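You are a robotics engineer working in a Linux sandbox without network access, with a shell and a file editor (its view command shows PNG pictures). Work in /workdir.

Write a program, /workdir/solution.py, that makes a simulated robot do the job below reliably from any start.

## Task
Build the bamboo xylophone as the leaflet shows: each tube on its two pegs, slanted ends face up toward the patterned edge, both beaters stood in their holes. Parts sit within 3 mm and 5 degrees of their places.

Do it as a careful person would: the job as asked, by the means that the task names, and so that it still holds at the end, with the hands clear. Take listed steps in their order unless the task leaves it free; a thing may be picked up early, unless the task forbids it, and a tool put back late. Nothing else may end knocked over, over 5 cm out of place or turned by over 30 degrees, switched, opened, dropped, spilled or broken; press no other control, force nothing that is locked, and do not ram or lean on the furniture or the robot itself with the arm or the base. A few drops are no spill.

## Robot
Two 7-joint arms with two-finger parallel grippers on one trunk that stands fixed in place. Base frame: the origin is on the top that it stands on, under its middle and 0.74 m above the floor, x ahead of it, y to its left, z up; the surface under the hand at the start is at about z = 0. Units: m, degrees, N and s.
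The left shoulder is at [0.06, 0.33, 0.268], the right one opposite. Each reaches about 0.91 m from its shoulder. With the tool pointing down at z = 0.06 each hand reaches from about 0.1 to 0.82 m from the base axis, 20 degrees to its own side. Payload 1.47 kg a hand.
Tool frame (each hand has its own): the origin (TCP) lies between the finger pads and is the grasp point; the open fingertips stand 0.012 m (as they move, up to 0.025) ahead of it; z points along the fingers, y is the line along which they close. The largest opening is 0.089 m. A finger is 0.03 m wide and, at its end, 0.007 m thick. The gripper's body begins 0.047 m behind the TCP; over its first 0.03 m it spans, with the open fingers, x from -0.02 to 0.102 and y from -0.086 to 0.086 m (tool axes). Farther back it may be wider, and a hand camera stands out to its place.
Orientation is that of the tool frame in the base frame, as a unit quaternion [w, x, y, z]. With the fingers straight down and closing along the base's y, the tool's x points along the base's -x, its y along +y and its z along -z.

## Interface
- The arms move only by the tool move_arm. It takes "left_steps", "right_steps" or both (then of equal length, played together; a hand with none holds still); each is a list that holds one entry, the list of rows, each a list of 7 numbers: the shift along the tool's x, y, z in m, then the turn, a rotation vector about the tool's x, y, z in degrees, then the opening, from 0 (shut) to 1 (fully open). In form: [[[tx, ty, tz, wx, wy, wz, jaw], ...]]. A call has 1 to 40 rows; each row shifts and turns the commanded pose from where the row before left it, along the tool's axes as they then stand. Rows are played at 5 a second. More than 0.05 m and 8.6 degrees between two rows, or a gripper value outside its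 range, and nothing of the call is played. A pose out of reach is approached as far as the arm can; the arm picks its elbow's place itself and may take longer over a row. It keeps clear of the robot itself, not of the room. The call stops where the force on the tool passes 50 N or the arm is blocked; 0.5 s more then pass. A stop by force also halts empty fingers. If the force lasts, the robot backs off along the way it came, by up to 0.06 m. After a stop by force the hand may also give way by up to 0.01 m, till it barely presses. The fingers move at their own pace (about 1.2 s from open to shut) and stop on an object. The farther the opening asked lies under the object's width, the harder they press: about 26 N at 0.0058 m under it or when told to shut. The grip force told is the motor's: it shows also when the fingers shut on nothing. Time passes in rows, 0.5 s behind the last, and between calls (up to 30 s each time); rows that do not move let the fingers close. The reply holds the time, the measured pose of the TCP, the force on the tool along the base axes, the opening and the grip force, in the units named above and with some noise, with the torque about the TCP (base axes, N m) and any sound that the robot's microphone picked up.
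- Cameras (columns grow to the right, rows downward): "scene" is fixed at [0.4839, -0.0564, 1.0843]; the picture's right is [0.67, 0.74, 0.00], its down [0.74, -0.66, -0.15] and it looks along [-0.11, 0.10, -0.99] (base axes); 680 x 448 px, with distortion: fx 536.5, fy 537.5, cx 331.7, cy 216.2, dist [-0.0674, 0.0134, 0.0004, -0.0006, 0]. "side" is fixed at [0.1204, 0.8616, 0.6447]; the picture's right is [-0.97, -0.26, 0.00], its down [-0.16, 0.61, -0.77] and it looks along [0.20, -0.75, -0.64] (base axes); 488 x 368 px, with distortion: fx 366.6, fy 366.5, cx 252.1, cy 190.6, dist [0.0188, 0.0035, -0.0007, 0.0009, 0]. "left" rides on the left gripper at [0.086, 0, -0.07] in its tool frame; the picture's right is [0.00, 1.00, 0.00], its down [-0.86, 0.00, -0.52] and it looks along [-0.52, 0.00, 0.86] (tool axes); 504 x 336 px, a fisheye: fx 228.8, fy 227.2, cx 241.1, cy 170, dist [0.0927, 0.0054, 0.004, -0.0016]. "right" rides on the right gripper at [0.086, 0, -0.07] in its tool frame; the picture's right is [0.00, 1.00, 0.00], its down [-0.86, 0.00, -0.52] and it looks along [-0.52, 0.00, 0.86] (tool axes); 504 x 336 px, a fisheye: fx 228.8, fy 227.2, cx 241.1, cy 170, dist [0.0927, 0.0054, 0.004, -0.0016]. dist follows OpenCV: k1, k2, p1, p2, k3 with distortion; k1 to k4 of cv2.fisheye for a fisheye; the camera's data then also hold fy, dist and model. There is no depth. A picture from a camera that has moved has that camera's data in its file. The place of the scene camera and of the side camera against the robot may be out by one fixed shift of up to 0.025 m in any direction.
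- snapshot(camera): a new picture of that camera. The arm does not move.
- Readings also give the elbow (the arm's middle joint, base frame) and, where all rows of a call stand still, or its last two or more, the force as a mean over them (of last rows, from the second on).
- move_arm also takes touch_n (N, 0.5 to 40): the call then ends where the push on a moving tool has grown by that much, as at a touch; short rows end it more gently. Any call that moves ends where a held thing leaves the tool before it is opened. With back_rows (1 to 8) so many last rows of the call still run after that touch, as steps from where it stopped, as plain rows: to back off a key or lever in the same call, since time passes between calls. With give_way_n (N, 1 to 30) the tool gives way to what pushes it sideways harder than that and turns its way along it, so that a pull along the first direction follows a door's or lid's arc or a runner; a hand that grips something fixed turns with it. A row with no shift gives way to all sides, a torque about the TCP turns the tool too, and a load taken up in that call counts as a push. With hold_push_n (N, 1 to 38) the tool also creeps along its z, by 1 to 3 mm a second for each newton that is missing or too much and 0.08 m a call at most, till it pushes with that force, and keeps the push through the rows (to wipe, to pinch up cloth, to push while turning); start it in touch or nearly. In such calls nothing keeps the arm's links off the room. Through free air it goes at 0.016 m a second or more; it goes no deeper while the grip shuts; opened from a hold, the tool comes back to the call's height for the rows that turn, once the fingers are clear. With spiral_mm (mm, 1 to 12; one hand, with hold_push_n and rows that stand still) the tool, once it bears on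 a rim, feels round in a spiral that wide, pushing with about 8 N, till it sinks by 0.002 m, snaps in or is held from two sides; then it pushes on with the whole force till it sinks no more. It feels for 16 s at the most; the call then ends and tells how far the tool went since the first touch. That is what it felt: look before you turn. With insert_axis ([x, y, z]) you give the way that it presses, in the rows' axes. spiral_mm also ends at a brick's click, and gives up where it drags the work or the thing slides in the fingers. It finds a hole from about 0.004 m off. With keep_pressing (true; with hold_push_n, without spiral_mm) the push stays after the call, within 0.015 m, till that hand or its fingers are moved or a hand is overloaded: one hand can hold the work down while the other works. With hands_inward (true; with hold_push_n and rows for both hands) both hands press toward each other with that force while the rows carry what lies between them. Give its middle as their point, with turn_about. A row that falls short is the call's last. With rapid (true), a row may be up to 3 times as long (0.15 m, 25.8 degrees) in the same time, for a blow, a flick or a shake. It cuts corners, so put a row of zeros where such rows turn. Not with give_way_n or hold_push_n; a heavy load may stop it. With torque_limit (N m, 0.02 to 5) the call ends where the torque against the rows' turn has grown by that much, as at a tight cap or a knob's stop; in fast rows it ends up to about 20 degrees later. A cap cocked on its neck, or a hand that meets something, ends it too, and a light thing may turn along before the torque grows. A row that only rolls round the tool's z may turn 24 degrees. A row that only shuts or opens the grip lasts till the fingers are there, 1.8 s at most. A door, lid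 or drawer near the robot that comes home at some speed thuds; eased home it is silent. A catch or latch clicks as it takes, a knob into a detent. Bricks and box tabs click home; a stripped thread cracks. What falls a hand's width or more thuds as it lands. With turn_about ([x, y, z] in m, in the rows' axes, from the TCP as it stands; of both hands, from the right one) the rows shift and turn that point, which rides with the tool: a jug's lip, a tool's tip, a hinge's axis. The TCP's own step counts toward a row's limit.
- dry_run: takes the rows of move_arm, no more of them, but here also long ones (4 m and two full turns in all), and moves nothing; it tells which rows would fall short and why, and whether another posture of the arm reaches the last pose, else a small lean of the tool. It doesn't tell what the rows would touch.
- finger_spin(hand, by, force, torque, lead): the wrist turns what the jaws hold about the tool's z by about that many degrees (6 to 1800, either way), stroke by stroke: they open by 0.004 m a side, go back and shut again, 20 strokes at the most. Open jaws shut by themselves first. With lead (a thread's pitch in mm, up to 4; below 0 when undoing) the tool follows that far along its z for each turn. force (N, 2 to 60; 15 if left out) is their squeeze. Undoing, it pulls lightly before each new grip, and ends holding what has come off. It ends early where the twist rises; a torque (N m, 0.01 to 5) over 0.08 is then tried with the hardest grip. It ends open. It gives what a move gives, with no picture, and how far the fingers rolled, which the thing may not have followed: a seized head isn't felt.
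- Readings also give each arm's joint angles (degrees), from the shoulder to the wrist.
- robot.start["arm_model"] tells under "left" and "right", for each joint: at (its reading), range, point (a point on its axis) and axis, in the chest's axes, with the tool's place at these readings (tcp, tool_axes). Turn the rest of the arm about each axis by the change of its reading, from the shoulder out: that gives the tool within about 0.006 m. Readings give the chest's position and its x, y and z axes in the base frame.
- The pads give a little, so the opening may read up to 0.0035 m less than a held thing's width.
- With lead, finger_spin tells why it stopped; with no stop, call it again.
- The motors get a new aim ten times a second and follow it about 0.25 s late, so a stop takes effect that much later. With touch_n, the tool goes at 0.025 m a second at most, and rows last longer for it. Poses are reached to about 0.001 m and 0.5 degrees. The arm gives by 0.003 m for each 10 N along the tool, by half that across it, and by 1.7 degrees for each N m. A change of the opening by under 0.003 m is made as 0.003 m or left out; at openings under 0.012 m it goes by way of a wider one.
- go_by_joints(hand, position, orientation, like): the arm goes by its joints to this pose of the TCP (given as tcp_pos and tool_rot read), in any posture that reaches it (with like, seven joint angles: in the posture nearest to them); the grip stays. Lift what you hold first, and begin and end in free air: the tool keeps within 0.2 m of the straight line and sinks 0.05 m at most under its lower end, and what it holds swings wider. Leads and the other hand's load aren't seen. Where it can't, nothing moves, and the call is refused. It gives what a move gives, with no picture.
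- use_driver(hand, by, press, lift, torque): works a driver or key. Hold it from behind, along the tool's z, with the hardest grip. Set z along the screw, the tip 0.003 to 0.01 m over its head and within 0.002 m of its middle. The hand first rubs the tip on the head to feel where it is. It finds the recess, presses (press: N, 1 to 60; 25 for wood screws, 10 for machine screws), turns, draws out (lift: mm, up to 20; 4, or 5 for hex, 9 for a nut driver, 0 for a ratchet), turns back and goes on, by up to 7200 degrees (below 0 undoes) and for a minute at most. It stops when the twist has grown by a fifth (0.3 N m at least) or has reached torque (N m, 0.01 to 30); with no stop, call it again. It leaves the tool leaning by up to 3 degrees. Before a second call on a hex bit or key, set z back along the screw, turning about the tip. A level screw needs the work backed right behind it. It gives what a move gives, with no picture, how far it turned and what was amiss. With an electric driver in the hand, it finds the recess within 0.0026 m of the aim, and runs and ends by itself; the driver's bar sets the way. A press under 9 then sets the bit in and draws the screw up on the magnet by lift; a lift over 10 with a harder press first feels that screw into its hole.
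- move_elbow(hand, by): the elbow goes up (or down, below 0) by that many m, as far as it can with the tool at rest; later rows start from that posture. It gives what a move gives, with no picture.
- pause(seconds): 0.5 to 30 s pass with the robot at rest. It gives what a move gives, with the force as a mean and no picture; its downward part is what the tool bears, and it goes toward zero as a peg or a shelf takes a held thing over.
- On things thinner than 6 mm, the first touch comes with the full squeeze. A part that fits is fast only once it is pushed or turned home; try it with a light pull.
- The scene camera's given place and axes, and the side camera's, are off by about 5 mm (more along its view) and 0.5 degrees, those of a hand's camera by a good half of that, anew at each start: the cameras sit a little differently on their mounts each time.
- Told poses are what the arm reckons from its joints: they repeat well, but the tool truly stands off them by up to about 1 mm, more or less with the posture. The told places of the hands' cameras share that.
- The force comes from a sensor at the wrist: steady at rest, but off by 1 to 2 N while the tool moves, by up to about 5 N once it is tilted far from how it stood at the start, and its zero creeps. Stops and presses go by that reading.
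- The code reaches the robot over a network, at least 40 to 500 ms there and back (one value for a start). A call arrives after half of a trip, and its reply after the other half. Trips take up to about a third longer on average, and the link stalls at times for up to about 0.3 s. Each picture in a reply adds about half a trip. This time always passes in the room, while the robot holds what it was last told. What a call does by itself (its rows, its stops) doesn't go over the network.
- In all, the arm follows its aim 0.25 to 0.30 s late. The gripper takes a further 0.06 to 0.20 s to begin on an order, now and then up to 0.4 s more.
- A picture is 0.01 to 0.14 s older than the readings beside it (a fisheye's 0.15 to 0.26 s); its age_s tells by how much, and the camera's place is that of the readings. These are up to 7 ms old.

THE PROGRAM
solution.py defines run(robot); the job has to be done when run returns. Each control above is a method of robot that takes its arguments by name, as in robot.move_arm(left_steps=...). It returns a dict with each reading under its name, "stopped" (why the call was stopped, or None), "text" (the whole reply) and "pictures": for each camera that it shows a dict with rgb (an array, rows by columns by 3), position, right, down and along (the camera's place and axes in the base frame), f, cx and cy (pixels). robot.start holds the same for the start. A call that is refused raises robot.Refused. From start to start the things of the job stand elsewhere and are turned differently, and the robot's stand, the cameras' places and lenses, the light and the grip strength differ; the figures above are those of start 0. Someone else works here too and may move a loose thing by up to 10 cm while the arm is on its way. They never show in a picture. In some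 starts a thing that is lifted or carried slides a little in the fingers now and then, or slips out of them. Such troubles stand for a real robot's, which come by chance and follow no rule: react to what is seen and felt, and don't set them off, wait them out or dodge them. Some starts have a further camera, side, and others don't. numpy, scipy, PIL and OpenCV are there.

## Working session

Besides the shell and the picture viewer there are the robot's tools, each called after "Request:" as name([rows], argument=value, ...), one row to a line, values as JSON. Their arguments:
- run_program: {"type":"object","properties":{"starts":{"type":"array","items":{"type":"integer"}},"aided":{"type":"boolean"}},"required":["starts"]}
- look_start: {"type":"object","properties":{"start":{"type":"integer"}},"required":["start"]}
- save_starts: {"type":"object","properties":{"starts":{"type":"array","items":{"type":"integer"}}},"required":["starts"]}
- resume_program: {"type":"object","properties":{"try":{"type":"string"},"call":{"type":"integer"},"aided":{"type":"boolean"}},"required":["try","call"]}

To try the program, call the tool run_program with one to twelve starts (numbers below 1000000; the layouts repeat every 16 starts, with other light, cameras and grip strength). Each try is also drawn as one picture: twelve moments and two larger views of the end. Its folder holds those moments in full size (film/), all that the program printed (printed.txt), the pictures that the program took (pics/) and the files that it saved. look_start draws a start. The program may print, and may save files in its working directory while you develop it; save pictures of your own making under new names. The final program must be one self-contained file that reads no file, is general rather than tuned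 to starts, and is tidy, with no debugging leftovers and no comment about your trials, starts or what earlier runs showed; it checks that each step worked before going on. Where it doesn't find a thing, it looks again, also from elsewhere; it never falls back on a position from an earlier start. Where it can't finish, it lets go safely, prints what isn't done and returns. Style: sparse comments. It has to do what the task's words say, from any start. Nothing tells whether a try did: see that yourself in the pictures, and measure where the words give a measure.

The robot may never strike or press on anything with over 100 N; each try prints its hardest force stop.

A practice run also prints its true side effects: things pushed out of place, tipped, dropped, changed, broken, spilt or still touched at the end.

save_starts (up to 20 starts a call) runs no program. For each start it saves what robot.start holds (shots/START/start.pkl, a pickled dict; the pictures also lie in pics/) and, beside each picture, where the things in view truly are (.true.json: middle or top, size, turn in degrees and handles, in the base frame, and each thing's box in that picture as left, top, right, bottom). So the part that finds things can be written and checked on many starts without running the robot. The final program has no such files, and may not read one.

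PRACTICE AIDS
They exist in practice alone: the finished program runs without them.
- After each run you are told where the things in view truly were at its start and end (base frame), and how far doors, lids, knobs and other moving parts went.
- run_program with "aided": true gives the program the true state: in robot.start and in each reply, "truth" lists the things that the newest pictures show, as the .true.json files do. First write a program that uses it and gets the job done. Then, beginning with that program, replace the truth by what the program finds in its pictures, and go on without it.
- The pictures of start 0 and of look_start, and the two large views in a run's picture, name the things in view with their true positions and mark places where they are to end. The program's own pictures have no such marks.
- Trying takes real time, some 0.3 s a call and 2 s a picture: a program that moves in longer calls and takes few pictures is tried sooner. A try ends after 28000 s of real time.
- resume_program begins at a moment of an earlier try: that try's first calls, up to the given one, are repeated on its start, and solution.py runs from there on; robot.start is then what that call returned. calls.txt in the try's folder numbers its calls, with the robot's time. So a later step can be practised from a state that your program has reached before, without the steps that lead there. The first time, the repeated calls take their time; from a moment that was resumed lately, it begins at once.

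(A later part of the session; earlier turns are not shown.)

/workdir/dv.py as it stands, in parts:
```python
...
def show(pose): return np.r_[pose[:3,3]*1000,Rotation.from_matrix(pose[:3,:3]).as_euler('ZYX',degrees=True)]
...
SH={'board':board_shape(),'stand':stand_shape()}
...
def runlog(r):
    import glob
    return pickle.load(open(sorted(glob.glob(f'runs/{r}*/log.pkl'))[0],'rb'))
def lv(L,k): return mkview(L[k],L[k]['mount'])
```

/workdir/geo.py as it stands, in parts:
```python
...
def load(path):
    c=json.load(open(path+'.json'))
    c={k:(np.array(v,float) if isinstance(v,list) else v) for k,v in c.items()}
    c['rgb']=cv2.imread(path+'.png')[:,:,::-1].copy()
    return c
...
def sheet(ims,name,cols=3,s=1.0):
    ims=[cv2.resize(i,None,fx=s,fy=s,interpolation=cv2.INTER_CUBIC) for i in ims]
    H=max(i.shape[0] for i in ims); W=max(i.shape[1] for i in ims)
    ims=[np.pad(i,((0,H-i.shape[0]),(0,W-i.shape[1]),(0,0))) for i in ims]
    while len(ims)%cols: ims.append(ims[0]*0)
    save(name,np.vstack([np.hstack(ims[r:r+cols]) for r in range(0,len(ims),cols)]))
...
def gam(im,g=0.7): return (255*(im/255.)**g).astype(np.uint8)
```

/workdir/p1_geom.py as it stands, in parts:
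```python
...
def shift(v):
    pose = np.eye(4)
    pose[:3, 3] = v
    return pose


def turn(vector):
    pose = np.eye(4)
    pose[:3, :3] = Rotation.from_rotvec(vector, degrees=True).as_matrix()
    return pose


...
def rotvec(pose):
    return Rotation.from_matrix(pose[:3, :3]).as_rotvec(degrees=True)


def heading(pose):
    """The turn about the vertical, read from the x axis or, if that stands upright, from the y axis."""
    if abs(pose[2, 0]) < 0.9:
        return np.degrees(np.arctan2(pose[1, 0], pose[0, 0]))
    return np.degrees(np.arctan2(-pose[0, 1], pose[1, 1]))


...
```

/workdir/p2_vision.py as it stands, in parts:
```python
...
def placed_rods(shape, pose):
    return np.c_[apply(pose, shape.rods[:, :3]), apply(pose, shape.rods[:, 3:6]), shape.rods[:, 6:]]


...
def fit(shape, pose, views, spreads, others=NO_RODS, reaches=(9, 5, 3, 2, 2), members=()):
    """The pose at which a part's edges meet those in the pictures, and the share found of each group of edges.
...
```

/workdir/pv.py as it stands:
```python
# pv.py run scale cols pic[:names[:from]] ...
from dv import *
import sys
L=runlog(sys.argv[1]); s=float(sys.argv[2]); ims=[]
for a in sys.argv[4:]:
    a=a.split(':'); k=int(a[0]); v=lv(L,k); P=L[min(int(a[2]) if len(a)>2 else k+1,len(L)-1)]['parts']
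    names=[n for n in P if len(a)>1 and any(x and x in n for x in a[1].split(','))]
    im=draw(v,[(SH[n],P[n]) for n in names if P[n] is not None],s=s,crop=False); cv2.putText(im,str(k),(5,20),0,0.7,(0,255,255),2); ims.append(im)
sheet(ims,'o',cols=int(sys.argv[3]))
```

Request:
run_program(starts=[5,1,2])

```text
start 5: the program ran to its end; ended at 920 s after 500 calls; force stops 0; side effects: none; picture: runs/008_start5/film.png
truly, at the start (base frame, m): xylophone board middle [0.434, -0.011, 0.009], turned 174.0 degrees; trestle middle [0.311, -0.285, 0.07], turned -111.0 degrees; beater middle [0.357, -0.17, 0.063], turned -111.0 degrees; trestle middle [0.356, -0.303, 0.07], turned -111.0 degrees; beater middle [0.402, -0.187, 0.063], turned -111.0 degrees; pink banded bamboo tube middle [0.29, 0.327, 0.009], turned -98.0 degrees; purple banded bamboo tube middle [0.105, -0.234, 0.009], turned -71.0 degrees; blue banded bamboo tube middle [0.328, 0.221, 0.009], turned -91.0 degrees; teal banded bamboo tube middle [0.274, 0.45, 0.009], turned -102.0 degrees; green banded bamboo tube middle [0.128, -0.029, 0.009], turned 138.0 degrees; yellow banded bamboo tube middle [0.237, 0.16, 0.009], turned -107.0 degrees; orange banded bamboo tube middle [0.311, 0.391, 0.009], turned -90.0 degrees; red banded bamboo tube middle [0.335, 0.277, 0.009], turned -90.0 degrees; trestle stand middle [0.339, -0.281, 0.009], turned -111.0 degrees; lantern leaflet middle [0.551, -0.38, 0.133], turned 90.0 degrees; xylophone leaflet middle [0.553, 0.374, 0.133], turned -92.0 degrees
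truly, at the end (base frame, m): xylophone board middle [0.434, -0.011, 0.009], turned 174.0 degrees; trestle middle [0.437, 0.029, 0.07], turned 167.0 degrees; beater middle [0.57, 0.047, 0.022], turned 22.0 degrees; trestle middle [0.428, -0.05, 0.07], turned -180.0 degrees; beater middle [0.598, 0.004, 0.006], turned 172.0 degrees; pink banded bamboo tube middle [0.531, -0.022, 0.066], turned 174.0 degrees; purple banded bamboo tube middle [0.504, -0.019, 0.074], turned 174.0 degrees; blue banded bamboo tube middle [0.476, -0.016, 0.082], turned 174.0 degrees; teal banded bamboo tube middle [0.449, -0.012, 0.09], turned 174.0 degrees; green banded bamboo tube middle [0.421, -0.01, 0.098], turned 174.0 degrees; yellow banded bamboo tube middle [0.393, -0.006, 0.106], turned 174.0 degrees; orange banded bamboo tube middle [0.365, -0.004, 0.114], turned 174.0 degrees; red banded bamboo tube middle [0.336, -0.001, 0.122], turned 173.0 degrees; urn handle middle [0.27, 0.873, 0.045], turned -90.0 degrees
right_gripper_width: 0.0227
right_finger_force: 0.0
right_joint angles: [-70.3, 10.2, -5.6, 67.3, 1.1, 102.4, -0.7]
right_elbow: [0.0902, -0.4289, 0.5472]
left joints allow a turn about the tool's z of: [120.0, -260.0]
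the left tool went since the first touch: [0.0007, -0.0024, -0.0047]
chest position: [-0.0, -0.0001, 0.268]
chest axes: [[1.0, 0.0, 0.0002], [0.0, 1.0, 0.0], [-0.0002, 0.0, 1.0]]
cpu 41 pics 107

start 1: the program ran to its end; ended at 533 s after 405 calls; force stops 0; side effects: none; picture: runs/008_start1/film.png
truly, at the start (base frame, m): xylophone board middle [0.294, 0.071, 0.009], turned -168.0 degrees; trestle middle [0.333, -0.25, 0.07], turned -91.0 degrees; beater middle [0.337, -0.125, 0.063], turned -91.0 degrees; trestle middle [0.381, -0.251, 0.07], turned -91.0 degrees; beater middle [0.385, -0.126, 0.063], turned -91.0 degrees; pink banded bamboo tube middle [0.224, 0.576, 0.009], turned -109.0 degrees; purple banded bamboo tube middle [0.202, -0.208, 0.009], turned 152.0 degrees; blue banded bamboo tube middle [0.257, 0.286, 0.009], turned -96.0 degrees; teal banded bamboo tube middle [0.29, 0.483, 0.009], turned -91.0 degrees; green banded bamboo tube middle [0.074, -0.149, 0.009], turned 131.0 degrees; yellow banded bamboo tube middle [0.292, 0.222, 0.009], turned -85.0 degrees; orange banded bamboo tube middle [0.273, 0.403, 0.009], turned -99.0 degrees; red banded bamboo tube middle [0.295, 0.336, 0.009], turned -95.0 degrees; lantern leaflet middle [0.551, -0.33, 0.133], turned 90.0 degrees; trestle stand middle [0.357, -0.237, 0.009], turned -91.0 degrees; grooved post middle [0.715, 0.225, 0.073], turned 90.0 degrees
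truly, at the end (base frame, m): xylophone board middle [0.294, 0.071, 0.009], turned -168.0 degrees; trestle middle [0.284, 0.11, 0.07], turned -175.0 degrees; beater middle [0.337, -0.125, 0.063], turned -91.0 degrees; trestle middle [0.301, 0.032, 0.07], turned -161.0 degrees; beater middle [0.385, -0.126, 0.063], turned -91.0 degrees; pink banded bamboo tube middle [0.391, 0.092, 0.066], turned -168.0 degrees; purple banded bamboo tube middle [0.363, 0.086, 0.074], turned -168.0 degrees; blue banded bamboo tube middle [0.335, 0.08, 0.082], turned -168.0 degrees; teal banded bamboo tube middle [0.309, 0.074, 0.09], turned -168.0 degrees; green banded bamboo tube middle [0.281, 0.068, 0.098], turned -168.0 degrees; yellow banded bamboo tube middle [0.253, 0.063, 0.106], turned -167.0 degrees; orange banded bamboo tube middle [0.227, 0.056, 0.114], turned -168.0 degrees; red banded bamboo tube middle [0.198, 0.05, 0.122], turned -168.0 degrees; trestle stand middle [0.357, -0.237, 0.009], turned -91.0 degrees; lantern leaflet middle [0.551, -0.33, 0.133], turned 90.0 degrees; lantern base middle [0.7, 0.05, 0.011], turned 90.0 degrees
Traceback (most recent call last):
<run_path>.Setback: the beater 1 is not where it was
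cpu 35 pics 87

start 2: the program ran to its end; ended at 624 s after 403 calls; force stops 0; side effects: none; picture: runs/008_start2/film.png
truly, at the start (base frame, m): xylophone board middle [0.437, -0.004, 0.009], turned 23.0 degrees; trestle middle [0.348, -0.346, 0.07], turned -79.0 degrees; beater middle [0.326, -0.223, 0.063], turned -79.0 degrees; trestle middle [0.395, -0.337, 0.07], turned -79.0 degrees; beater middle [0.373, -0.214, 0.063], turned -79.0 degrees; pink banded bamboo tube middle [0.264, 0.336, 0.009], turned -90.0 degrees; purple banded bamboo tube middle [0.145, -0.162, 0.009], turned 172.0 degrees; blue banded bamboo tube middle [0.173, 0.168, 0.009], turned -98.0 degrees; teal banded bamboo tube middle [0.236, 0.506, 0.009], turned -42.0 degrees; green banded bamboo tube middle [0.252, -0.307, 0.009], turned -172.0 degrees; yellow banded bamboo tube middle [0.186, 0.006, 0.009], turned -53.0 degrees; orange banded bamboo tube middle [0.315, 0.394, 0.009], turned -85.0 degrees; red banded bamboo tube middle [0.327, 0.279, 0.009], turned -88.0 degrees; lantern leaflet middle [0.551, -0.38, 0.133], turned 90.0 degrees; trestle stand middle [0.369, -0.328, 0.009], turned -79.0 degrees; xylophone leaflet middle [0.556, 0.366, 0.133], turned -87.0 degrees
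truly, at the end (base frame, m): xylophone board middle [0.438, -0.004, 0.009], turned 22.0 degrees; trestle middle [0.425, 0.033, 0.07], turned 29.0 degrees; beater middle [0.326, -0.223, 0.063], turned -79.0 degrees; trestle middle [0.455, -0.041, 0.07], turned 15.0 degrees; beater middle [0.373, -0.214, 0.063], turned -79.0 degrees; pink banded bamboo tube middle [0.348, -0.041, 0.066], turned 22.0 degrees; purple banded bamboo tube middle [0.374, -0.031, 0.074], turned 22.0 degrees; blue banded bamboo tube middle [0.4, -0.02, 0.082], turned 23.0 degrees; teal banded bamboo tube middle [0.426, -0.009, 0.09], turned 22.0 degrees; green banded bamboo tube middle [0.452, 0.001, 0.098], turned 22.0 degrees; yellow banded bamboo tube middle [0.479, 0.011, 0.106], turned 22.0 degrees; orange banded bamboo tube middle [0.504, 0.022, 0.114], turned 22.0 degrees; red banded bamboo tube middle [0.53, 0.033, 0.122], turned 22.0 degrees; trestle stand middle [0.369, -0.328, 0.009], turned -79.0 degrees; lantern leaflet middle [0.551, -0.38, 0.133], turned 90.0 degrees; urn handle middle [0.27, 0.808, 0.045], turned -90.0 degrees
right_joint angles: [22.1, 15.4, 14.6, 122.6, -5.9, 43.0, 25.5]
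right_elbow: [0.1732, -0.2701, 0.537]
right joints allow a turn about the tool's z of: [160.0, -230.0]
the right tool went since the first touch: [0.0019, -0.0016, -0.0021]
chest position: [0.0, -0.0, 0.2679]
chest axes: [[1.0, 0.0, 0.0001], [0.0, 1.0, 0.0], [-0.0001, 0.0, 1.0]]
Traceback (most recent call last):
<run_path>.Setback: the beater 1 is not where it was
cpu 35 pics 83
```

```bash
cd /workdir && ls runs
```

```text
002_start5
003_start5
004_start5
005_start0
005_start14
005_start4
005_start5
005_start6
005_start8
006_start5
007_start5
008_start1
008_start2
008_start5
```

```bash
cd /workdir && sed -i 's/arm.force, stopped, arm.reply\[.text.\]\[-500:\])  #D/arm.force, stopped)  #D/' p4_job.py; for s in 5 1 2; do echo "### $s"; grep -E '^==|down|spiral|laid|dry run|refused|no planned' runs/008_start$s/dev.txt | cut -c1-130 | awk '{printf "%s", $0; if ($1=="==") printf " "; else print ""}' | sed 's/stopped in row.*//' ; done; sed -n '/== beater 1/,$p' runs/008_start5/dev.txt | grep -v '^left\|^right\|^chest' | cut -c1-170 | head -60
```

```text
### 5
   refused [433.99 -11.3  370.   180.     0.   180.  ] [  50.05    3.32  -10.04   89.76    0.58   86.97 -140.  ] it found no way t
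== trestle 1 119.3 92.7    down 1.7 [ 0.32 -0.71 14.59  0.   -0.   -0.11] [ 0.1 -0.3  1.2] 
== trestle 2 188.9 92.7    down 1.2 [ 0.37  0.32 15.4   0.11  0.    0.  ] [-0.2  0.   0.3] 
== pink tube 196.4 242.1    down -0.2 [ 0.06 -0.39 25.4   0.    0.    0.  ] [ 0.4 -0.1  1.9] None
== purple tube 297.8 250.1    dry run: left hand would fall short: row 2, 3, 4 (row 2: the arm would meet the other arm; short by 0.222 m and 0.0 degrees; an
   dry run: left hand would fall short: row 2, 3, 4 (row 2: the arm would meet the other arm; short by 0.162 m and 0.0 degrees; an
   laid [ 0.17  0.72  0.75  0.01 -0.25 -0.28] [ 0.3 -0.4  2.6] None
== purple tube 307.4 350.8    dry run: left hand would fall short: row 2 (row 2: the arm would meet the other arm; short by 0.087 m and 0.0 degrees; another 
   dry run: left hand would fall short: row 2 (row 2: the arm would meet the other arm; short by 0.087 m and 0.0 degrees; another 
   down 20.0 [ 2.09 -0.43  5.13 -0.01 -0.08  0.08] [-0.1  0.   0.5] 
   [pic 45 t=405]   spiral 19.6 [ 1.93  0.9   5.58 -0.8   0.22  0.47] [ 1.3 -0.5  6.3] None ight_wrist_force: [0.0, 0.3, 0.3]
== blue tube 307.4 428.8    down -0.2 [ 0.6  -0.29 25.9  -0.    0.    0.  ] [-0.2  0.2  0.9] 
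== teal tube 307.4 483.5    down 19.1 [ 2.07 -0.31  6.8  -0.    0.   -0.  ] [-0.3  0.2  0.5] 
   [pic 60 t=532]   spiral -1.8 [ 1.98 -0.14 28.44  0.31  0.02 -0.45] [0.1 0.  0.1] 
== green tube 307.4 543.5    down 0.0 [ 0.23 -3.65 25.64  0.    0.   -0.  ] [-0.1  0.   0.4] 
== yellow tube 307.4 592.2    down 0.4 [ 0.54  0.39 25.51  0.16 -0.   -0.  ] [-0.2 -0.5  0.5] 
== orange tube 647.8 600.1    down 0.4 [ 0.12 -0.38 25.31 -0.    0.32  0.02] [-0.1  0.1  0.4] 
== red tube 655.4 708.7    down 0.1 [ 0.65 -0.47 25.2  -0.   -0.01  0.16] [-0.5  0.7  2.7] None
== beater 1 655.4 766.5    down 11.2 [ 0.14 -0.25  8.    0.    0.   -0.  ] [ 0.2 -0.1  0.5] 
   [pic 96 t=815]   spiral 7.1 [-3.56  1.42 12.11 -0.    0.15  0.8 ] [ 0.2 -0.7  7.7] None ht_wrist_force: [0.1, -0.5, 0.4]
== beater 2 655.4 838.6    down 4.7 [ 0.56 -0.26 13.5  -0.   -0.09  0.08] [ 0.2 -0.2  0.6] 
   [pic 105 t=888]   spiral -0.1 [ 2.68 -2.37 18.3  -0.65 -0.1   0.24] [-1.1  0.7  8.8] None ht_wrist_force: [0.1, -0.3, 0.6]
### 1
== trestle 1 88.6 69.5    down 1.0 [ 0.35 -0.39 15.7  -0.   -0.36 -0.06] [ 0.2 -0.2  0.4] 
== trestle 2 147.5 69.5    down 1.0 [ 0.26 -0.18 16.2   0.11 -0.01 -0.23] [ 0.2 -0.4  0.2] 
== pink tube 187.2 69.5    down 1.4 [ 0.06  1.06 24.01  0.16  0.05 -0.25] [0.5 0.1 3.9] None
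== purple tube 192.3 231.9    down 1.7 [-0.15  0.26 23.5  -0.   -0.07  0.09] [-0.2 -0.2  0.5] 
== blue tube 192.3 267.9    down 0.6 [-0.02 -0.4  26.   -0.   -0.09 -0.07] [ 0.2 -0.6  1. ] 
== teal tube 313.5 274.1    down 0.9 [ 0.8  -0.43 25.    0.    0.   -0.  ] [ 0.  -0.4  0.5] 
== green tube 320.8 355.1    down 0.8 [ 0.46 -0.52 25.    0.    0.   -0.  ] [-0.1  0.   0.5] 
== yellow tube 320.8 389.8    down 0.6 [-0.5  -0.08 24.9  -0.16 -0.25 -0.05] [-0.5 -0.6  2.8] None
== orange tube 431.8 396.0    down 0.8 [ 6.54 -0.73 24.13 -0.   -0.16  0.02] [ 0.2 -0.1  0.5] 
== red tube 438.9 471.1    dry run: right hand would fall short: row 2, 3, 4 (row 2: the arm would meet the other arm; short by 0.188 m and 0.0 degrees; a
   down 0.2 [-0.13 -0.53 25.   -0.09 -0.32  0.03] [-0.3 -0.6  2.6] None
== beater 1 522.1 476.9 ### 2
   refused [190. 810. 450.  75.   0. 180.] [-73.78  10.2   -1.29  67.32   0.23 102.48   0.  ] it found no way there; nothing moved
   refused [260.    62.34 375.71  90.   -31.   180.  ] [ 67.73 -27.9   -9.54 129.46  14.36  52.16 -38.  ] it found no way there; n
== trestle 1 87.5 66.4    down 13.7 [ 0.76  0.93  3.61 -0.   -0.4  -0.41] [ 0.4  0.1 -0.1] 
   [pic 22 t=146]   spiral -0.3 [ 2.39  2.36 17.62  1.04 -0.34  0.04] [-2.7  2.5  6.9] None ht_wrist_force: [-2.7, 2.5, 6.9]
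== trestle 2 169.1 66.4    down 2.0 [ 0.09 -0.36 15.3   0.    0.11 -0.03] [-0.6 -0.1  1.1] 
== pink tube 211.0 66.4    dry run: right hand would fall short: row 2, 3, 4 (row 2: the arm would meet the other arm; short by 0.136 m and 0.0 degrees; a
   dry run: right hand would fall short: row 2, 3, 4 (row 2: the arm would meet the other arm; short by 0.137 m and 0.0 degrees; a
   dry run: right hand would fall short: row 2, 3, 4 (row 2: the arm would meet the other arm; short by 0.185 m and 0.0 degrees; n
   down 0.2 [ 6.82 -0.21 25.09  0.09 -0.15  0.04] [-0.4 -0.9  2.5] None
== purple tube 231.7 273.2    down 1.0 [ 0.87 -0.18 24.6   0.    0.09  0.06] [-0.3  0.   0.8] 
== blue tube 231.7 317.9    down 0.3 [ 0.18  0.26 25.41 -0.   -0.09 -0.06] [-0.2  0.1  1. ] 
== teal tube 365.1 325.1    down 0.0 [ 6.62  0.49 24.21  0.01 -0.09 -0.06] [-0.1 -0.3  1.5] 
== green tube 372.0 410.5    dry run: left hand would fall short: row 2, 3, 4 (row 2: the arm would meet the other arm; short by 0.145 m and 0.0 degrees; an
   dry run: left hand would fall short: row 2, 3, 4 (row 2: the arm would meet the other arm; short by 0.145 m and 0.0 degrees; an
   dry run: left hand would fall short: row 2, 3, 4 (row 2: the arm would meet the other arm; short by 0.11 m and 0.0 degrees; ano
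   dry run: left hand would fall short: row 2, 3, 4 (row 2: the arm would meet the other arm; short by 0.108 m and 0.0 degrees; an
   down 0.6 [-13.88   0.08  20.43  -0.05  -0.18   0.05] [-1.  -1.6  1.4] 
== yellow tube 372.0 476.0    down 0.4 [ 0.52 -0.44 24.7   0.   -0.06  0.09] [-0.3 -0.3  1. ] 
== orange tube 372.0 519.5    down 0.5 [-0.48 -0.61 25.09  0.    0.   -0.  ] [-1.1 -0.6  1.2] 
== red tube 372.0 565.3    down 0.6 [-0.38  0.52 24.51 -0.   -0.35 -0.1 ] [-0.9 -0.1  3.6] None
== beater 1 613.9 572.2 == beater 1 655.4 766.5
   options 38 444
   plan True left [  0.   -0.  131.2 -45.    0.  180. ] 0.69 [  57.93   19.18   -2.18   68.78    1.14   92.38 -100.  ] [  44.5    34.16   -9.4    81.06    5.68   65.21 -1
   [pic 90 t=780]   recheck beater 1 [ 0.58  0.65 -0.3  -0.    0.5  -0.42] [0.41 0.89 0.  ]
   [pic 91 t=784]   recheck beater 1 [-0.33 -0.07 -0.39 -0.    0.31 -0.25] [0.44 0.78 0.  ]
   at pick [ 0.68 -0.11  0.81 -0.05 -0.17  0.09] [ 0.1 -0.2  0. ]
   gripped 0.0151 [ 0.  -0.1  0.1] [ 0.64 -0.01  0.71 -0.05 -0.17  0.09]
   [pic 92 t=794]   held [-0.28  0.41  0.73  0.01 -1.17 -1.37] [0.67 0.43 0.38] 0.0151
   [pic 93 t=803]   held [0.16 0.11 0.18 0.02 1.35 1.01] [0.64 0.29 0.12] 0.0151
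   recheck board [ 0.36 -0.89  1.55  0.09  0.35 -0.21] [0.8  0.75 0.62]
   recheck board [ 0.06  0.02 -0.12 -0.05 -0.03  0.02] [0.71 0.86 0.  ]
   recheck trestle 1 [-0.08 -0.75  0.07 -0.18 -0.    0.32] [0.76 0.   0.  ]
   recheck trestle 2 [-0.19 -0.43  0.   -0.24 -0.    0.15] [0.66 0.   0.  ]
   align [-1.15  2.97  9.26 -0.15  1.19  0.96]
   [pic 94 t=806]   held [-0.06 -0.13 -0.07  0.    0.15  0.38] [0.73 0.21 0.38] 0.0151
   recheck board [ 0.11  0.34  1.78  0.08  0.25 -0.22] [0.8  0.69 0.67]
   recheck board [ 0.18  0.   -0.13 -0.08 -0.03  0.02] [0.76 0.72 0.  ]
   recheck trestle 1 [-0.09 -0.79  0.08 -0.14  0.    0.25] [0.76 0.   0.  ]
   recheck trestle 2 [-0.23 -0.5  -0.   -0.31 -0.    0.02] [0.66 0.   0.  ]
   align [-0.6   0.57  0.31 -0.16  0.12  0.5 ]
   [pic 95 t=810]   held [-0.18 -0.14 -0.03  0.   -0.    0.33] [0.71 0.29 0.5 ] 0.0151
   recheck board [-0.38  0.1   1.81  0.09  0.29 -0.18] [0.8  0.68 0.68]
   recheck board [ 0.08 -0.01 -0.12 -0.1  -0.04  0.02] [0.72 0.71 0.  ]
   recheck trestle 1 [-0.06 -0.69  0.06  0.13  0.   -0.22] [0.71 0.   0.  ]
   recheck trestle 2 [-0.21 -0.48 -0.   -0.22 -0.   -0.  ] [0.67 0.   0.  ]
   align [ 0.35  0.09  0.16 -0.15  0.06  0.35]
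   off [  0.61  -0.7  -13.45   0.16  -0.04   0.01] stopped in row 9 (left hand): the force on the tool changed by as much as was asked; the commanded pose now lies on the
   down 11.2 [ 0.14 -0.25  8.    0.    0.   -0.  ] [ 0.2 -0.1  0.5] stopped in row 9 (left hand): the force on the tool changed by as much as was as
   [pic 96 t=815]   spiral 7.1 [-3.56  1.42 12.11 -0.    0.15  0.8 ] [ 0.2 -0.7  7.7] None ht_wrist_force: [0.1, -0.5, 0.4]
the left tool went since the first touch: [0.0008, 0.0036, -0.0041]
   off [ 1.4   1.92  7.25 -0.    0.1  -0.76] None
   [pic 97 t=839]   recheck board [ 0.15 -0.27  1.34 -0.07  0.42 -0.08] [0.76 0.61 0.61]
   recheck board [ 0.07 -0.29 -0.16 -0.13 -0.    0.02] [0.81 0.88 0.  ]
   recheck trestle 1 [-0.03 -0.47  0.03 -0.2  -0.    0.36] [0.7 0.  0. ]
   recheck trestle 2 [-0.11 -0.22 -0.   -0.06 -0.    0.19] [0.67 0.   0.  ]
   recheck beater 1 [ 0.03  0.09  0.01 -0.   -0.33  1.52] [0.05 0.   0.  ]
== beater 2 655.4 838.6
   options 68 256
   plan True left [  0.   -0.  131.2  -0.    0.  180. ] 0.06 [ 58.95  19.76  -0.07  67.82   0.67  93.23 -52.  ] [ 40.97  28.45  -9.28  89.88   4.71  61.72 -66.22] height 
   [pic 98 t=851]   recheck beater 2 [-1.58 -0.79 -0.27  0.    0.08  0.72] [0.48 0.85 0.  ]
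   [pic 99 t=854]   recheck beater 2 [-0.49  0.15 -0.38  0.    0.07  0.34] [0.52 0.85 0.  ]
   at pick [-0.46 -0.44 -0.14  0.02 -0.08 -0.14] [0.1 0.  0. ]
   gripped 0.0159 [0.  0.  0.1] [-0.43 -0.35 -0.54  0.02 -0.08 -0.14]
   [pic 100 t=864]   held [-0.82  0.02 -1.07  0.   -1.81 -0.18] [0.73 0.5  0.44] 0.0159
   [pic 101 t=871]   held [-0.82 -0.01 -1.21  0.    1.9   0.  ] [0.87 0.67 0.67] 0.0159
   recheck board [-0.33  0.47  2.29  0.2   0.53 -0.17] [0.76 0.58 0.69]
   recheck board [ 0.44 -0.57 -0.18  0.08 -0.03  0.02] [0.78 0.4  0.  ]
   recheck trestle 1 [-0.02  0.09  0.01 -0.08 -0.    0.58] [0.58 0.   0.  ]
   recheck trestle 2 [-0.34  0.12 -0.05 -0.27 -0.01 -0.23] [0.41 0.   0.  ]
   align [-4.13  0.94  7.87 -0.35  1.83 -0.01]
   [pic 102 t=875]   held [-1.01  0.04 -0.99 -0.   -0.24 -0.02] [0.85 0.81 0.67] 0.0159
   recheck board [-0.5   0.65  2.08  0.    0.48 -0.15] [0.72 0.64 0.68]
   recheck board [ 0.32 -0.55 -0.15  0.1   0.    0.01] [0.69 0.25 0.  ]
   recheck trestle 1 [ 0.05  0.15 -0.   -0.38 -0.    0.3 ] [0.5 0.  0. ]
   recheck trestle 2 [ 0.26  0.06 -0.02 -0.47 -0.01  0.09] [0.42 0.   0.  ]
   align [-1.36  0.23 -0.99  0.12  0.05 -0.16]
   [pic 103 t=879]   held [-0.79 -0.12 -0.79 -0.   -0.25  0.24] [0.87 0.8  0.67] 0.0159
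   recheck board [-0.09  0.63  2.1  -0.15  0.47 -0.2 ] [0.72 0.61 0.7 ]
   recheck board [ 0.34 -0.58 -0.13  0.08 -0.02  0.01] [0.8 0.  0. ]
   recheck trestle 1 [ 0.24  0.21  0.02  0.04 -0.01  0.77] [0.56 0.   0.  ]
```

```bash
cd /workdir && for s in 1 2; do sed -n '/== beater 1/,$p' runs/008_start$s/dev.txt | head -5 | cut -c1-200; done; grep -o '\[pic [0-9]*' runs/008_start5/dev.txt | tail -18 | tr '\n' ' '
```

```text
== beater 1 522.1 476.9
   options 60 512
   plan True right [ -0.    0.  131.2 135.    0.  180. ] 0.01 [ 30.08 -17.12   1.54 111.01   0.34  86.68 -12.  ] [ 39.1   18.35   9.9  105.19  -3.28  57.13  -7.36] height 0.21
   [pic 86 t=533]   recheck beater 1 [-1.3  -1.79 -0.3  -0.    0.07 -0.15] [0.27 0.89 0.  ]
Traceback (most recent call last):
== beater 1 613.9 572.2
   options 62 512
   plan True right [  -0.    -0.   131.2 -135.     0.  -180. ] 0.06 [  19.51  -25.99    0.35  118.28    0.47   88.77 -126.  ] [  30.18  -14.07   13.    142.72    4.42   51.31 -117.16] height 0.17
   off [-0.72 -0.2   3.09  0.42  0.22  0.29] None
   [pic 82 t=624]   recheck beater 1 [-0.68  0.51 -0.24  0.    0.16  0.22] [0.34 0.89 0.  ]
[pic 89 [pic 90 [pic 91 [pic 92 [pic 93 [pic 94 [pic 95 [pic 96 [pic 97 [pic 98 [pic 99 [pic 100 [pic 101 [pic 102 [pic 103 [pic 104 [pic 105 [pic 106 
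```

```bash
cd /workdir && sed -i "s|return pickle.load(open(sorted(glob.glob(f'runs/{r}\*/log.pkl'))\[0\],'rb'))|return pickle.load(open(sorted(glob.glob(f'runs/{r}*/log.pkl'),key=len)[0],'rb'))|" dv.py && python3 pv.py 008_start5 1.3 3 91:beater\ 1 92:beater\ 1 95:beater\ 1,board 96 101:beater\ 2,board 104:beater\ 2,board
```

```text
(no output)
```

View /workdir/v/o.png

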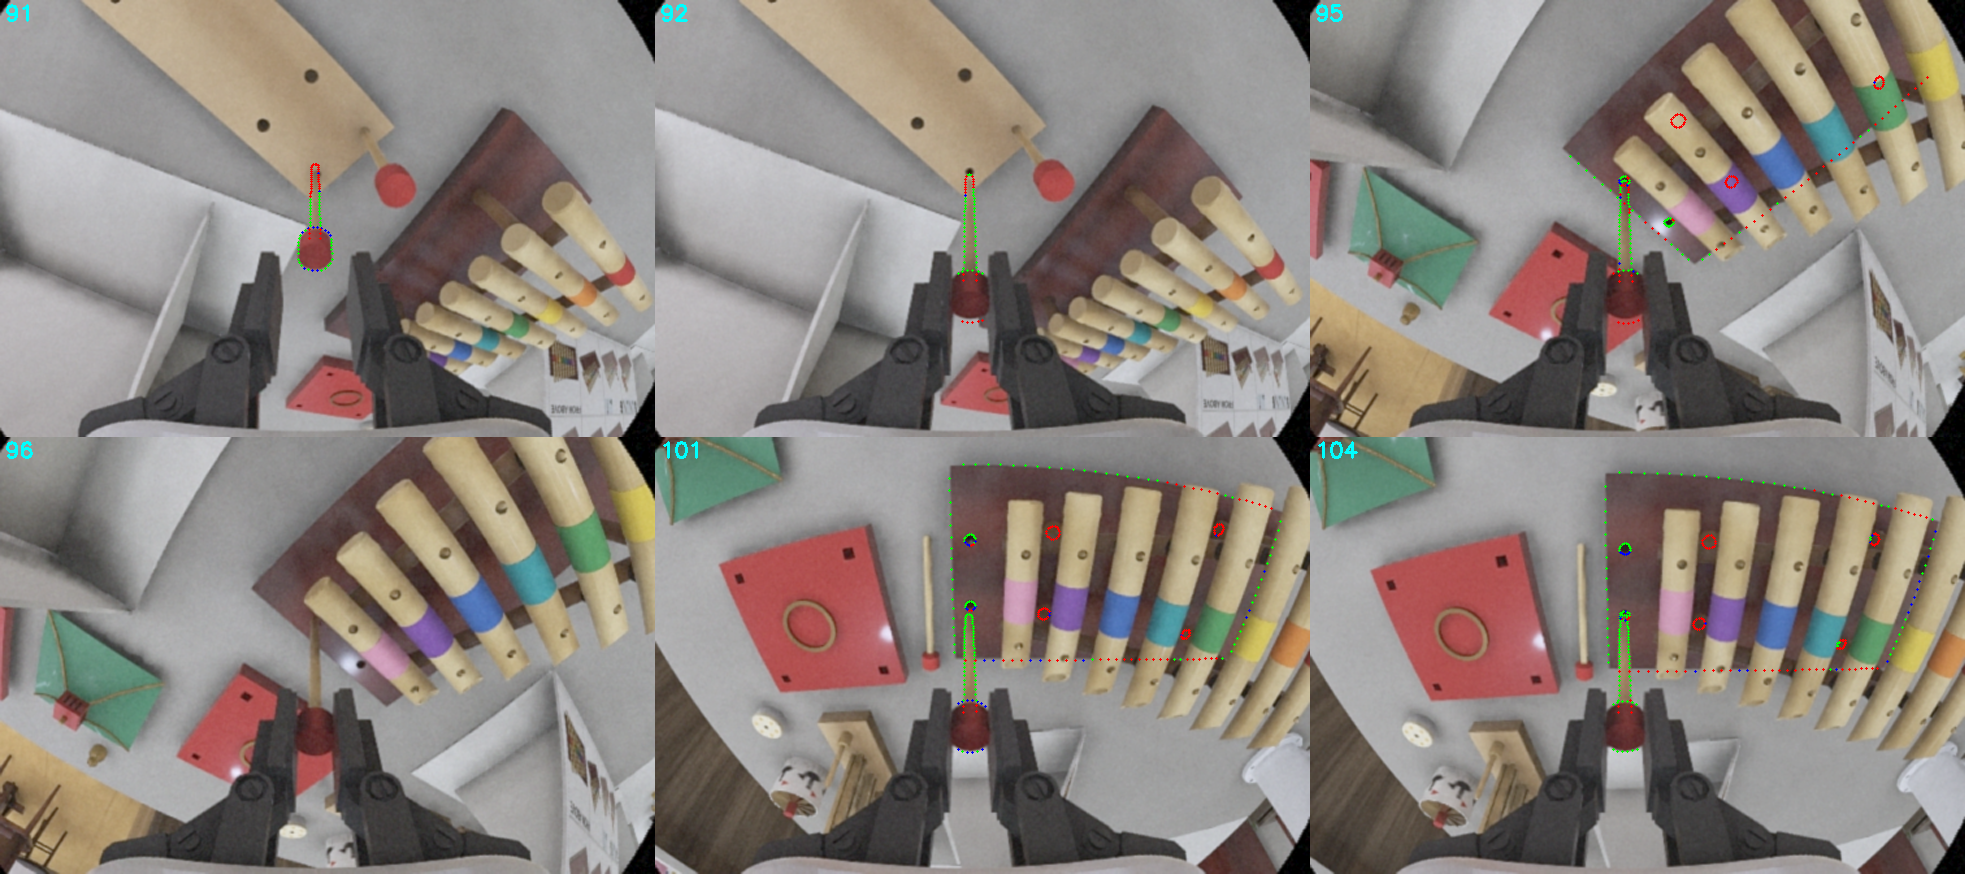

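```bash
cd /workdir && cat > zm.py <<'E'
# zm.py run scale cols pic:x0,y0,x1,y1 ...   (raw zoom)
from dv import *
import sys
L=runlog(sys.argv[1]); s=float(sys.argv[2]); ims=[]
for a in sys.argv[4:]:
    k,b=a.split(':'); b=list(map(int,b.split(',')))
    im=gam(np.asarray(L[int(k)]['rgb'])[b[1]:b[3],b[0]:b[2]]); im=np.ascontiguousarray(cv2.resize(im,None,fx=s,fy=s,interpolation=cv2.INTER_CUBIC))
    cv2.putText(im,k,(5,20),0,0.7,(0,255,255),2); ims.append(im)
sheet(ims,'o',cols=int(sys.argv[3]))
E
python3 zm.py 008_start5 5 5 101:190,60,265,250 104:190,60,265,250 91:215,90,330,220 95:215,110,290,260 96:215,110,290,260
```

```text
(no output)
```

View /workdir/v/o.png

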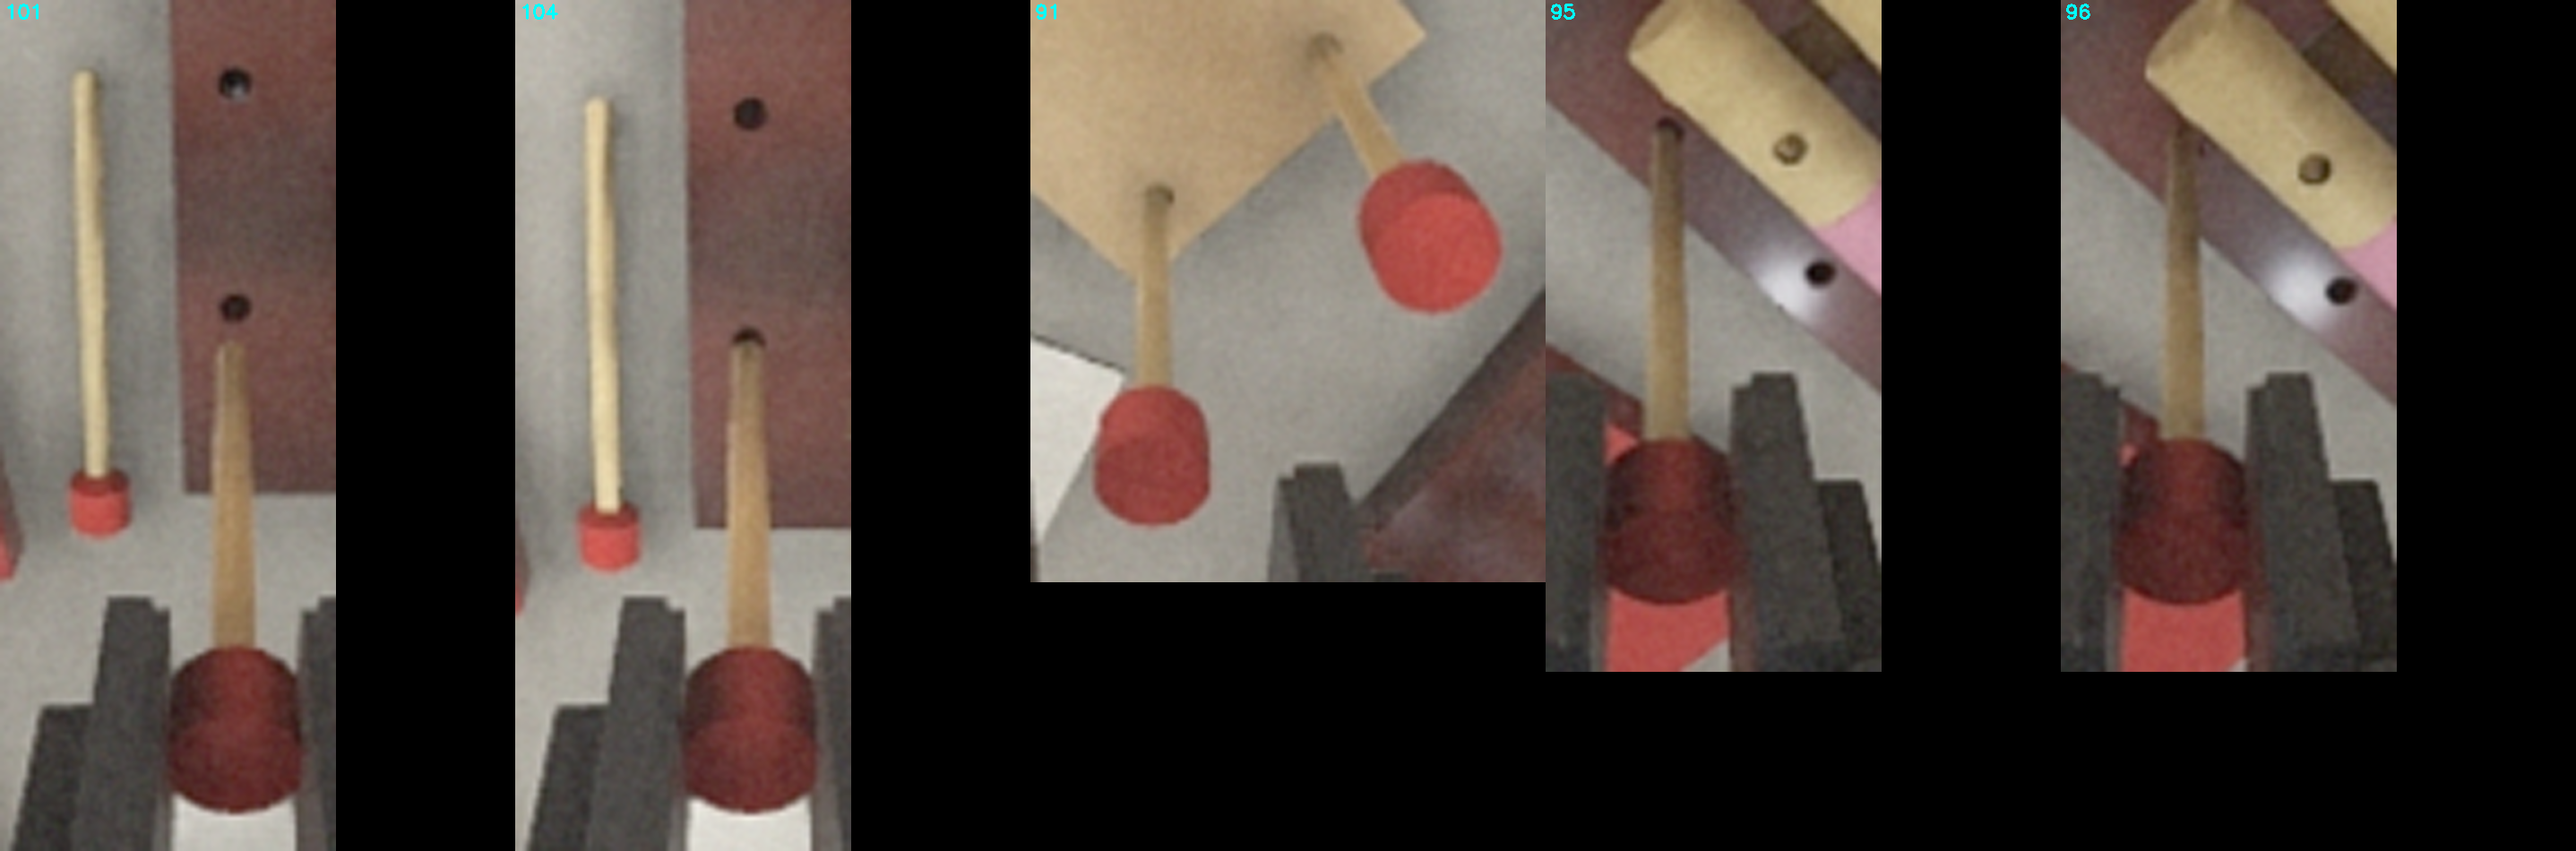

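```bash
cd /workdir && cat > e13.py <<'E'
from dv import *
L=runlog('008_start5')
def flat(pose): return shift(pose[:3, 3] * (1, 1, 0)) @ turn(Z * heading(pose))
P0=L[90]['parts']
for k in (89,93,101,106):
    v=lv(L,k); print('pic',k,L[k]['name'],show(v.tool))
    P=dict(P0)
    for n in ['board','pink tube','blue tube','green tube','orange tube']:
        oth=np.vstack([placed_rods(SH[m],P[m]) for m in P if m!=n and P[m] is not None and 'beater' not in m])
        st=flat(P[n]) if n=='board' else P[n]
        p,f=fit(SH[n],st,[v],(3,3,3,2,1,1) if n!='board' else (3,3,3,.5,.5,1),oth,(5,3,2,2))
        print('   ',n,show(p),(p-st)[:3,3]*1000,f)
import pickle
M=pickle.load(open('runs/008_start5/moves.pkl','rb'))
for name,a0,a1,p,st,opt in M[40:100]:
    print(name[0],'move',((a1-a0)[:3,3]*1000).round(1),'err',((p-a1)[:3,3]*1000).round(1),rotvec(p@inv(a1)).round(1),'S' if st else '', 't' if opt else '')
E
python3 e13.py
```

```text
pic 89 left [ 335.3    -0.    189.8   -96.49   -0.08 -179.91]
    board [433.88 -11.9   -0.56 173.33   0.02  -0.03] [-0.    0.59 -0.56] [0.88 0.   0.  ]
    pink tube [532.46 -22.38  64.9   83.43   0.26   0.23] [ 1.64  1.92 -1.44] [0.9  0.67 0.77]
    blue tube [477.49 -15.74  80.67  83.51  -0.07   0.05] [ 0.57  2.11 -0.92] [0.92 0.57 0.69]
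    green tube [420.71 -10.02  97.81  83.17   0.57  -0.61] [-0.58  0.04 -0.55] [0.95 0.5  0.73]
    orange tube [365.05  -4.06 114.15  83.4    0.45  -0.4 ] [ 0.58 -0.22 -0.17] [0.94 0.73 0.75]
pic 93 left [ 555.6   -53.4   159.7  -141.71    2.17 -179.61]
    board [434.24 -10.67   0.23 173.37   0.01  -0.12] [0.35 1.83 0.23] [0.7  0.86 0.  ]
    pink tube [531.51 -21.12  65.49  83.89   0.04   0.01] [ 0.69  3.18 -0.84] [0.93 0.72 0.79]
    blue tube [475.91 -14.96  82.05  83.74   0.1    0.51] [-1.    2.89  0.46] [0.93 0.83 0.77]
    green tube [420.2   -9.15  98.6   83.63  -0.16   0.31] [-1.08  0.91  0.24] [0.92 0.81 0.79]
    orange tube [364.47  -3.85 114.33  83.58   0.01  -0.33] [0. 0. 0.] [0. 0. 0.]
pic 101 left [ 562.3    -2.3   163.7   -96.89    1.98 -179.47]
    board [433.58 -10.82  -0.22 173.44  -0.18  -0.08] [-0.3   1.67 -0.22] [0.82 0.86 0.  ]
    pink tube [530.69 -21.65  66.2   83.81  -0.21   0.13] [-0.13  2.66 -0.13] [0.96 0.71 0.8 ]
    blue tube [475.49 -15.46  82.62  83.84   0.42   1.01] [-1.43  2.39  1.03] [0.94 0.82 0.84]
    green tube [419.62  -9.34  98.79  83.92   0.35   1.04] [-1.66  0.72  0.42] [0.95 0.77 0.77]
    orange tube [364.63  -3.53 115.38  83.32  -0.18  -0.37] [0.15 0.32 1.05] [0.78 0.73 0.81]
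pic 106 left [ 562.3    -6.3   183.5   -96.48    0.59 -179.63]
    board [434.09 -11.02  -0.53 173.4    0.05  -0.09] [ 0.21  1.48 -0.53] [0.88 0.77 0.  ]
    pink tube [530.96 -21.67  65.68  83.88  -0.09   0.39] [ 0.14  2.63 -0.66] [0.96 0.84 0.43]
    blue tube [475.81 -15.63  82.45  83.74   0.3    0.74] [-1.11  2.23  0.86] [0.94 0.83 0.79]
    green tube [419.95  -9.47  98.57  83.69   0.12   0.94] [-1.33  0.59  0.21] [0.96 0.79 0.81]
    orange tube [364.9   -3.65 115.04  83.67  -0.01  -0.24] [0.42 0.19 0.71] [0.92 0.8  0.62]
r move [ -2.2  -1.4 235.2] err [ 0.1 -0.1  0.3] [ 0.1  0.2 -0.2]  
l move [   0.     0.  -289.9] err [ 0.4 -0.7  0.1] [0.1 0.  0. ]  
l move [  1.3  -5.6 -19.9] err [-0.7 -0.6  0.8] [ 0.1 -0.3 -0.1]  
l move [  2.1  -8.  -29.4] err [-0.5  0.4  0.3] [ 0.   0.2 -0.1]  t
l move [-1.6  4.7 17.3] err [ 0.  -0.1  0.7] [ 0.   0.2 -0.1]  
l move [-1.5  4.4 16.3] err [ 0.  -0.2  0.1] [ 0.   0.2 -0.1]  
l move [42.5 35.3  3. ] err [-0.5  0.8  0.4] [ 0.1  0.2 -0.1]  
l move [ -0.1   2.4 -25.9] err [-0.3  0.9 -0.1] [-0.   0.2 -0.1]  
l move [  0.   -2.8 -11.7] err [ 0.2 -0.4  1.4] [-0.3  0.2 -0.1]  t
l move [-0.1 11.9 48.6] err [-0.3  0.5 -0.5] [ 0.1  0.2 -0.1]  
l move [  0.    0.  291.5] err [0.2 0.5 0.8] [ 0.1  0.2 -0.1]  
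l move [   0.     0.  -288.9] err [ 0.3 -0.7  0.4] [ 0.  -0.2  0. ]  
l move [ -0.   -0.1 -20.2] err [-0.4 -0.1  0.6] [ 0.  -0.2 -0.2]  
l move [ -0.1   0.1 -30. ] err [-0.6 -0.3  0.1] [ 0.  -0.3 -0.1]  t
l move [ 0.  0. 18.] err [-0.3  0.3  0.4] [ 0.   0.3 -0.1]  
l move [ 0.  0. 17.] err [-0.7  0.4 -0.3] [ 0.   0.3 -0.1]  
l move [354.7 153.8  65.6] err [-0.5 -0.8 -0.1] [-0.  0. -0.]  
l move [  0.4  -0.3 -10. ] err [-0.   0.  -0.1] [0.  0.1 0.2]  
l move [  0.    0.  -27.5] err [ 0.4 -0.8 22.1] [0.  0.1 0.2] S t
l move [-0.9  0.1 50. ] err [-1.2  0.4 -5.1] [ 0.5  0.5 -0.9]  
l move [-113.1   91.7  209.4] err [0.5 0.8 0.6] [-0.  0. -0.]  
l move [   0.    0. -291.] err [ 0.4  0.1 -0.2] [0.1 0.2 0.1]  
l move [ -0.7  -0.2 -20.2] err [ 0.1  0.5 -0. ] [ 0.1 -0.1 -0. ]  
l move [ -0.1  -0.1 -30.2] err [ 0.3  0.1 -0.5] [ 0.1 -0.2 -0. ]  t
l move [ 0.  0. 18.] err [0.9 0.4 0.2] [-0. -0. -0.]  
l move [ 0.  0. 17.] err [-0.5  0.3 -0. ] [ 0.1 -0.  -0.1]  
l move [ 148.3 -237.9   73.1] err [ 0.7  0.2 -0.5] [-0.   0.1 -0.1]  
l move [ -0.1   0.5 -10. ] err [0.7 0.1 0.3] [-0.2 -0.  -0.2]  
l move [-0.1  0.2  0.2] err [0.5 0.1 0.3] [ 0.2  0.  -0.2]  
l move [  0.    0.  -27.7] err [ 0.4 -0.4  2. ] [ 0.1  0.1 -0.2] S t
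l move [ 0.6 -0.1 50. ] err [-0.   0.2 -0.1] [-0.  -0.2 -0. ]  
l move [  0.    0.  218.9] err [-0.7  1.1  0.1] [-0.  -0.2 -0. ]  
l move [   0.     0.  -286.9] err [-0.2  0.2  0.6] [ 0.1 -0.2 -0.2]  
l move [ -0.6  -0.5 -20.9] err [-0.8 -0.2  0.2] [ 0.1 -0.1  0.2]  
l move [ -0.5   0.1 -30.6] err [-0.7  0.2  0.5] [ 0.  -0.4  0.2]  t
l move [ 0.  0. 18.] err [-0.2 -0.2  0.3] [0.1 0.1 0.2]  
l move [ 0.  0. 17.] err [-0.1 -0.2  0.2] [0.1 0.2 0.2]  
l move [ 166.5 -468.3   81.8] err [-0.4  0.8 -0.2] [ 0.2 -0.3  0. ]  
l move [ -0.   -0.5 -10. ] err [-0.3  0.8  0.5] [ 0.   0.  -0.1]  
l move [ 0.2 -0.3  0.2] err [-0.6  0.2  0.4] [ 0.  -0.1 -0.1]  
l move [  0.    0.  -28.2] err [-0.3 -0.1 21.4] [ 0.  -0.1 -0.1] S t
l move [ 0.3 -0.  50. ] err [-0.6 -0.3 -0.1] [-0.1  0.1  0. ]  
l move [  0.    0.  209.1] err [ 1.1  0.1 -0.6] [-0.   0.2  0.1]  
l move [   0.     0.  -290.3] err [0.8 0.8 0.1] [-0.  -0.   0.1]  
l move [ -2.5   0.9 -20.6] err [0.4 0.3 0. ] [-0.2  0.   0.2]  
l move [ -3.    3.  -29.8] err [ 0.7  0.7 -0.2] [0.2 0.1 0.1]  t
l move [ 1.9 -1.7 17.8] err [ 0.3 -0.3 -0.6] [0.2 0.1 0.1]  
l move [ 1.8 -1.6 16.8] err [ 0.7  0.4 -0. ] [0.2 0.1 0.1]  
l move [288.3  24.7  90.2] err [ 0.2  0.4 -0.4] [ 0.   0.1 -0.2]  
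l move [ -0.1   0.6 -10.3] err [0.7 0.5 0.2] [-0.   0.1 -0.1]  
l move [  0.    0.  -27.9] err [0.8 0.5 2.1] [-0.   0.1 -0.1] S t
l move [ 6.4 -0.7 49.6] err [-0.1  0.2 -0.4] [-0.  0. -0.]  
l move [  0.    0.  202.4] err [-0.8 -0.3  0.2] [-0.  0. -0.]  
r move [   0.    0. -291.] err [ 1.  -0.6  0.1] [0.  0.  0.1]  
r move [ -0.6  -0.3 -20.3] err [-0.3 -0.2  0.2] [-0.   0.2 -0. ]  
r move [ -0.3   0.1 -30. ] err [ 0.3 -0.3 -0.1] [-0. -0. -0.]  t
r move [ 0.  0. 18.] err [ 0.2 -0.2 -0.3] [-0. -0. -0.]  
r move [ 0.  0. 17.] err [ 0.3 -0.3 -0.1] [-0. -0. -0.]  
r move [ 155.3 -166.6   97.4] err [-0.2 -1.1 -0.7] [0.1 0.1 0.1]  
r move [ 0.   0.1 -9.8] err [ 0.1 -0.6  0.5] [-0.1  0.3  0.1]  
```

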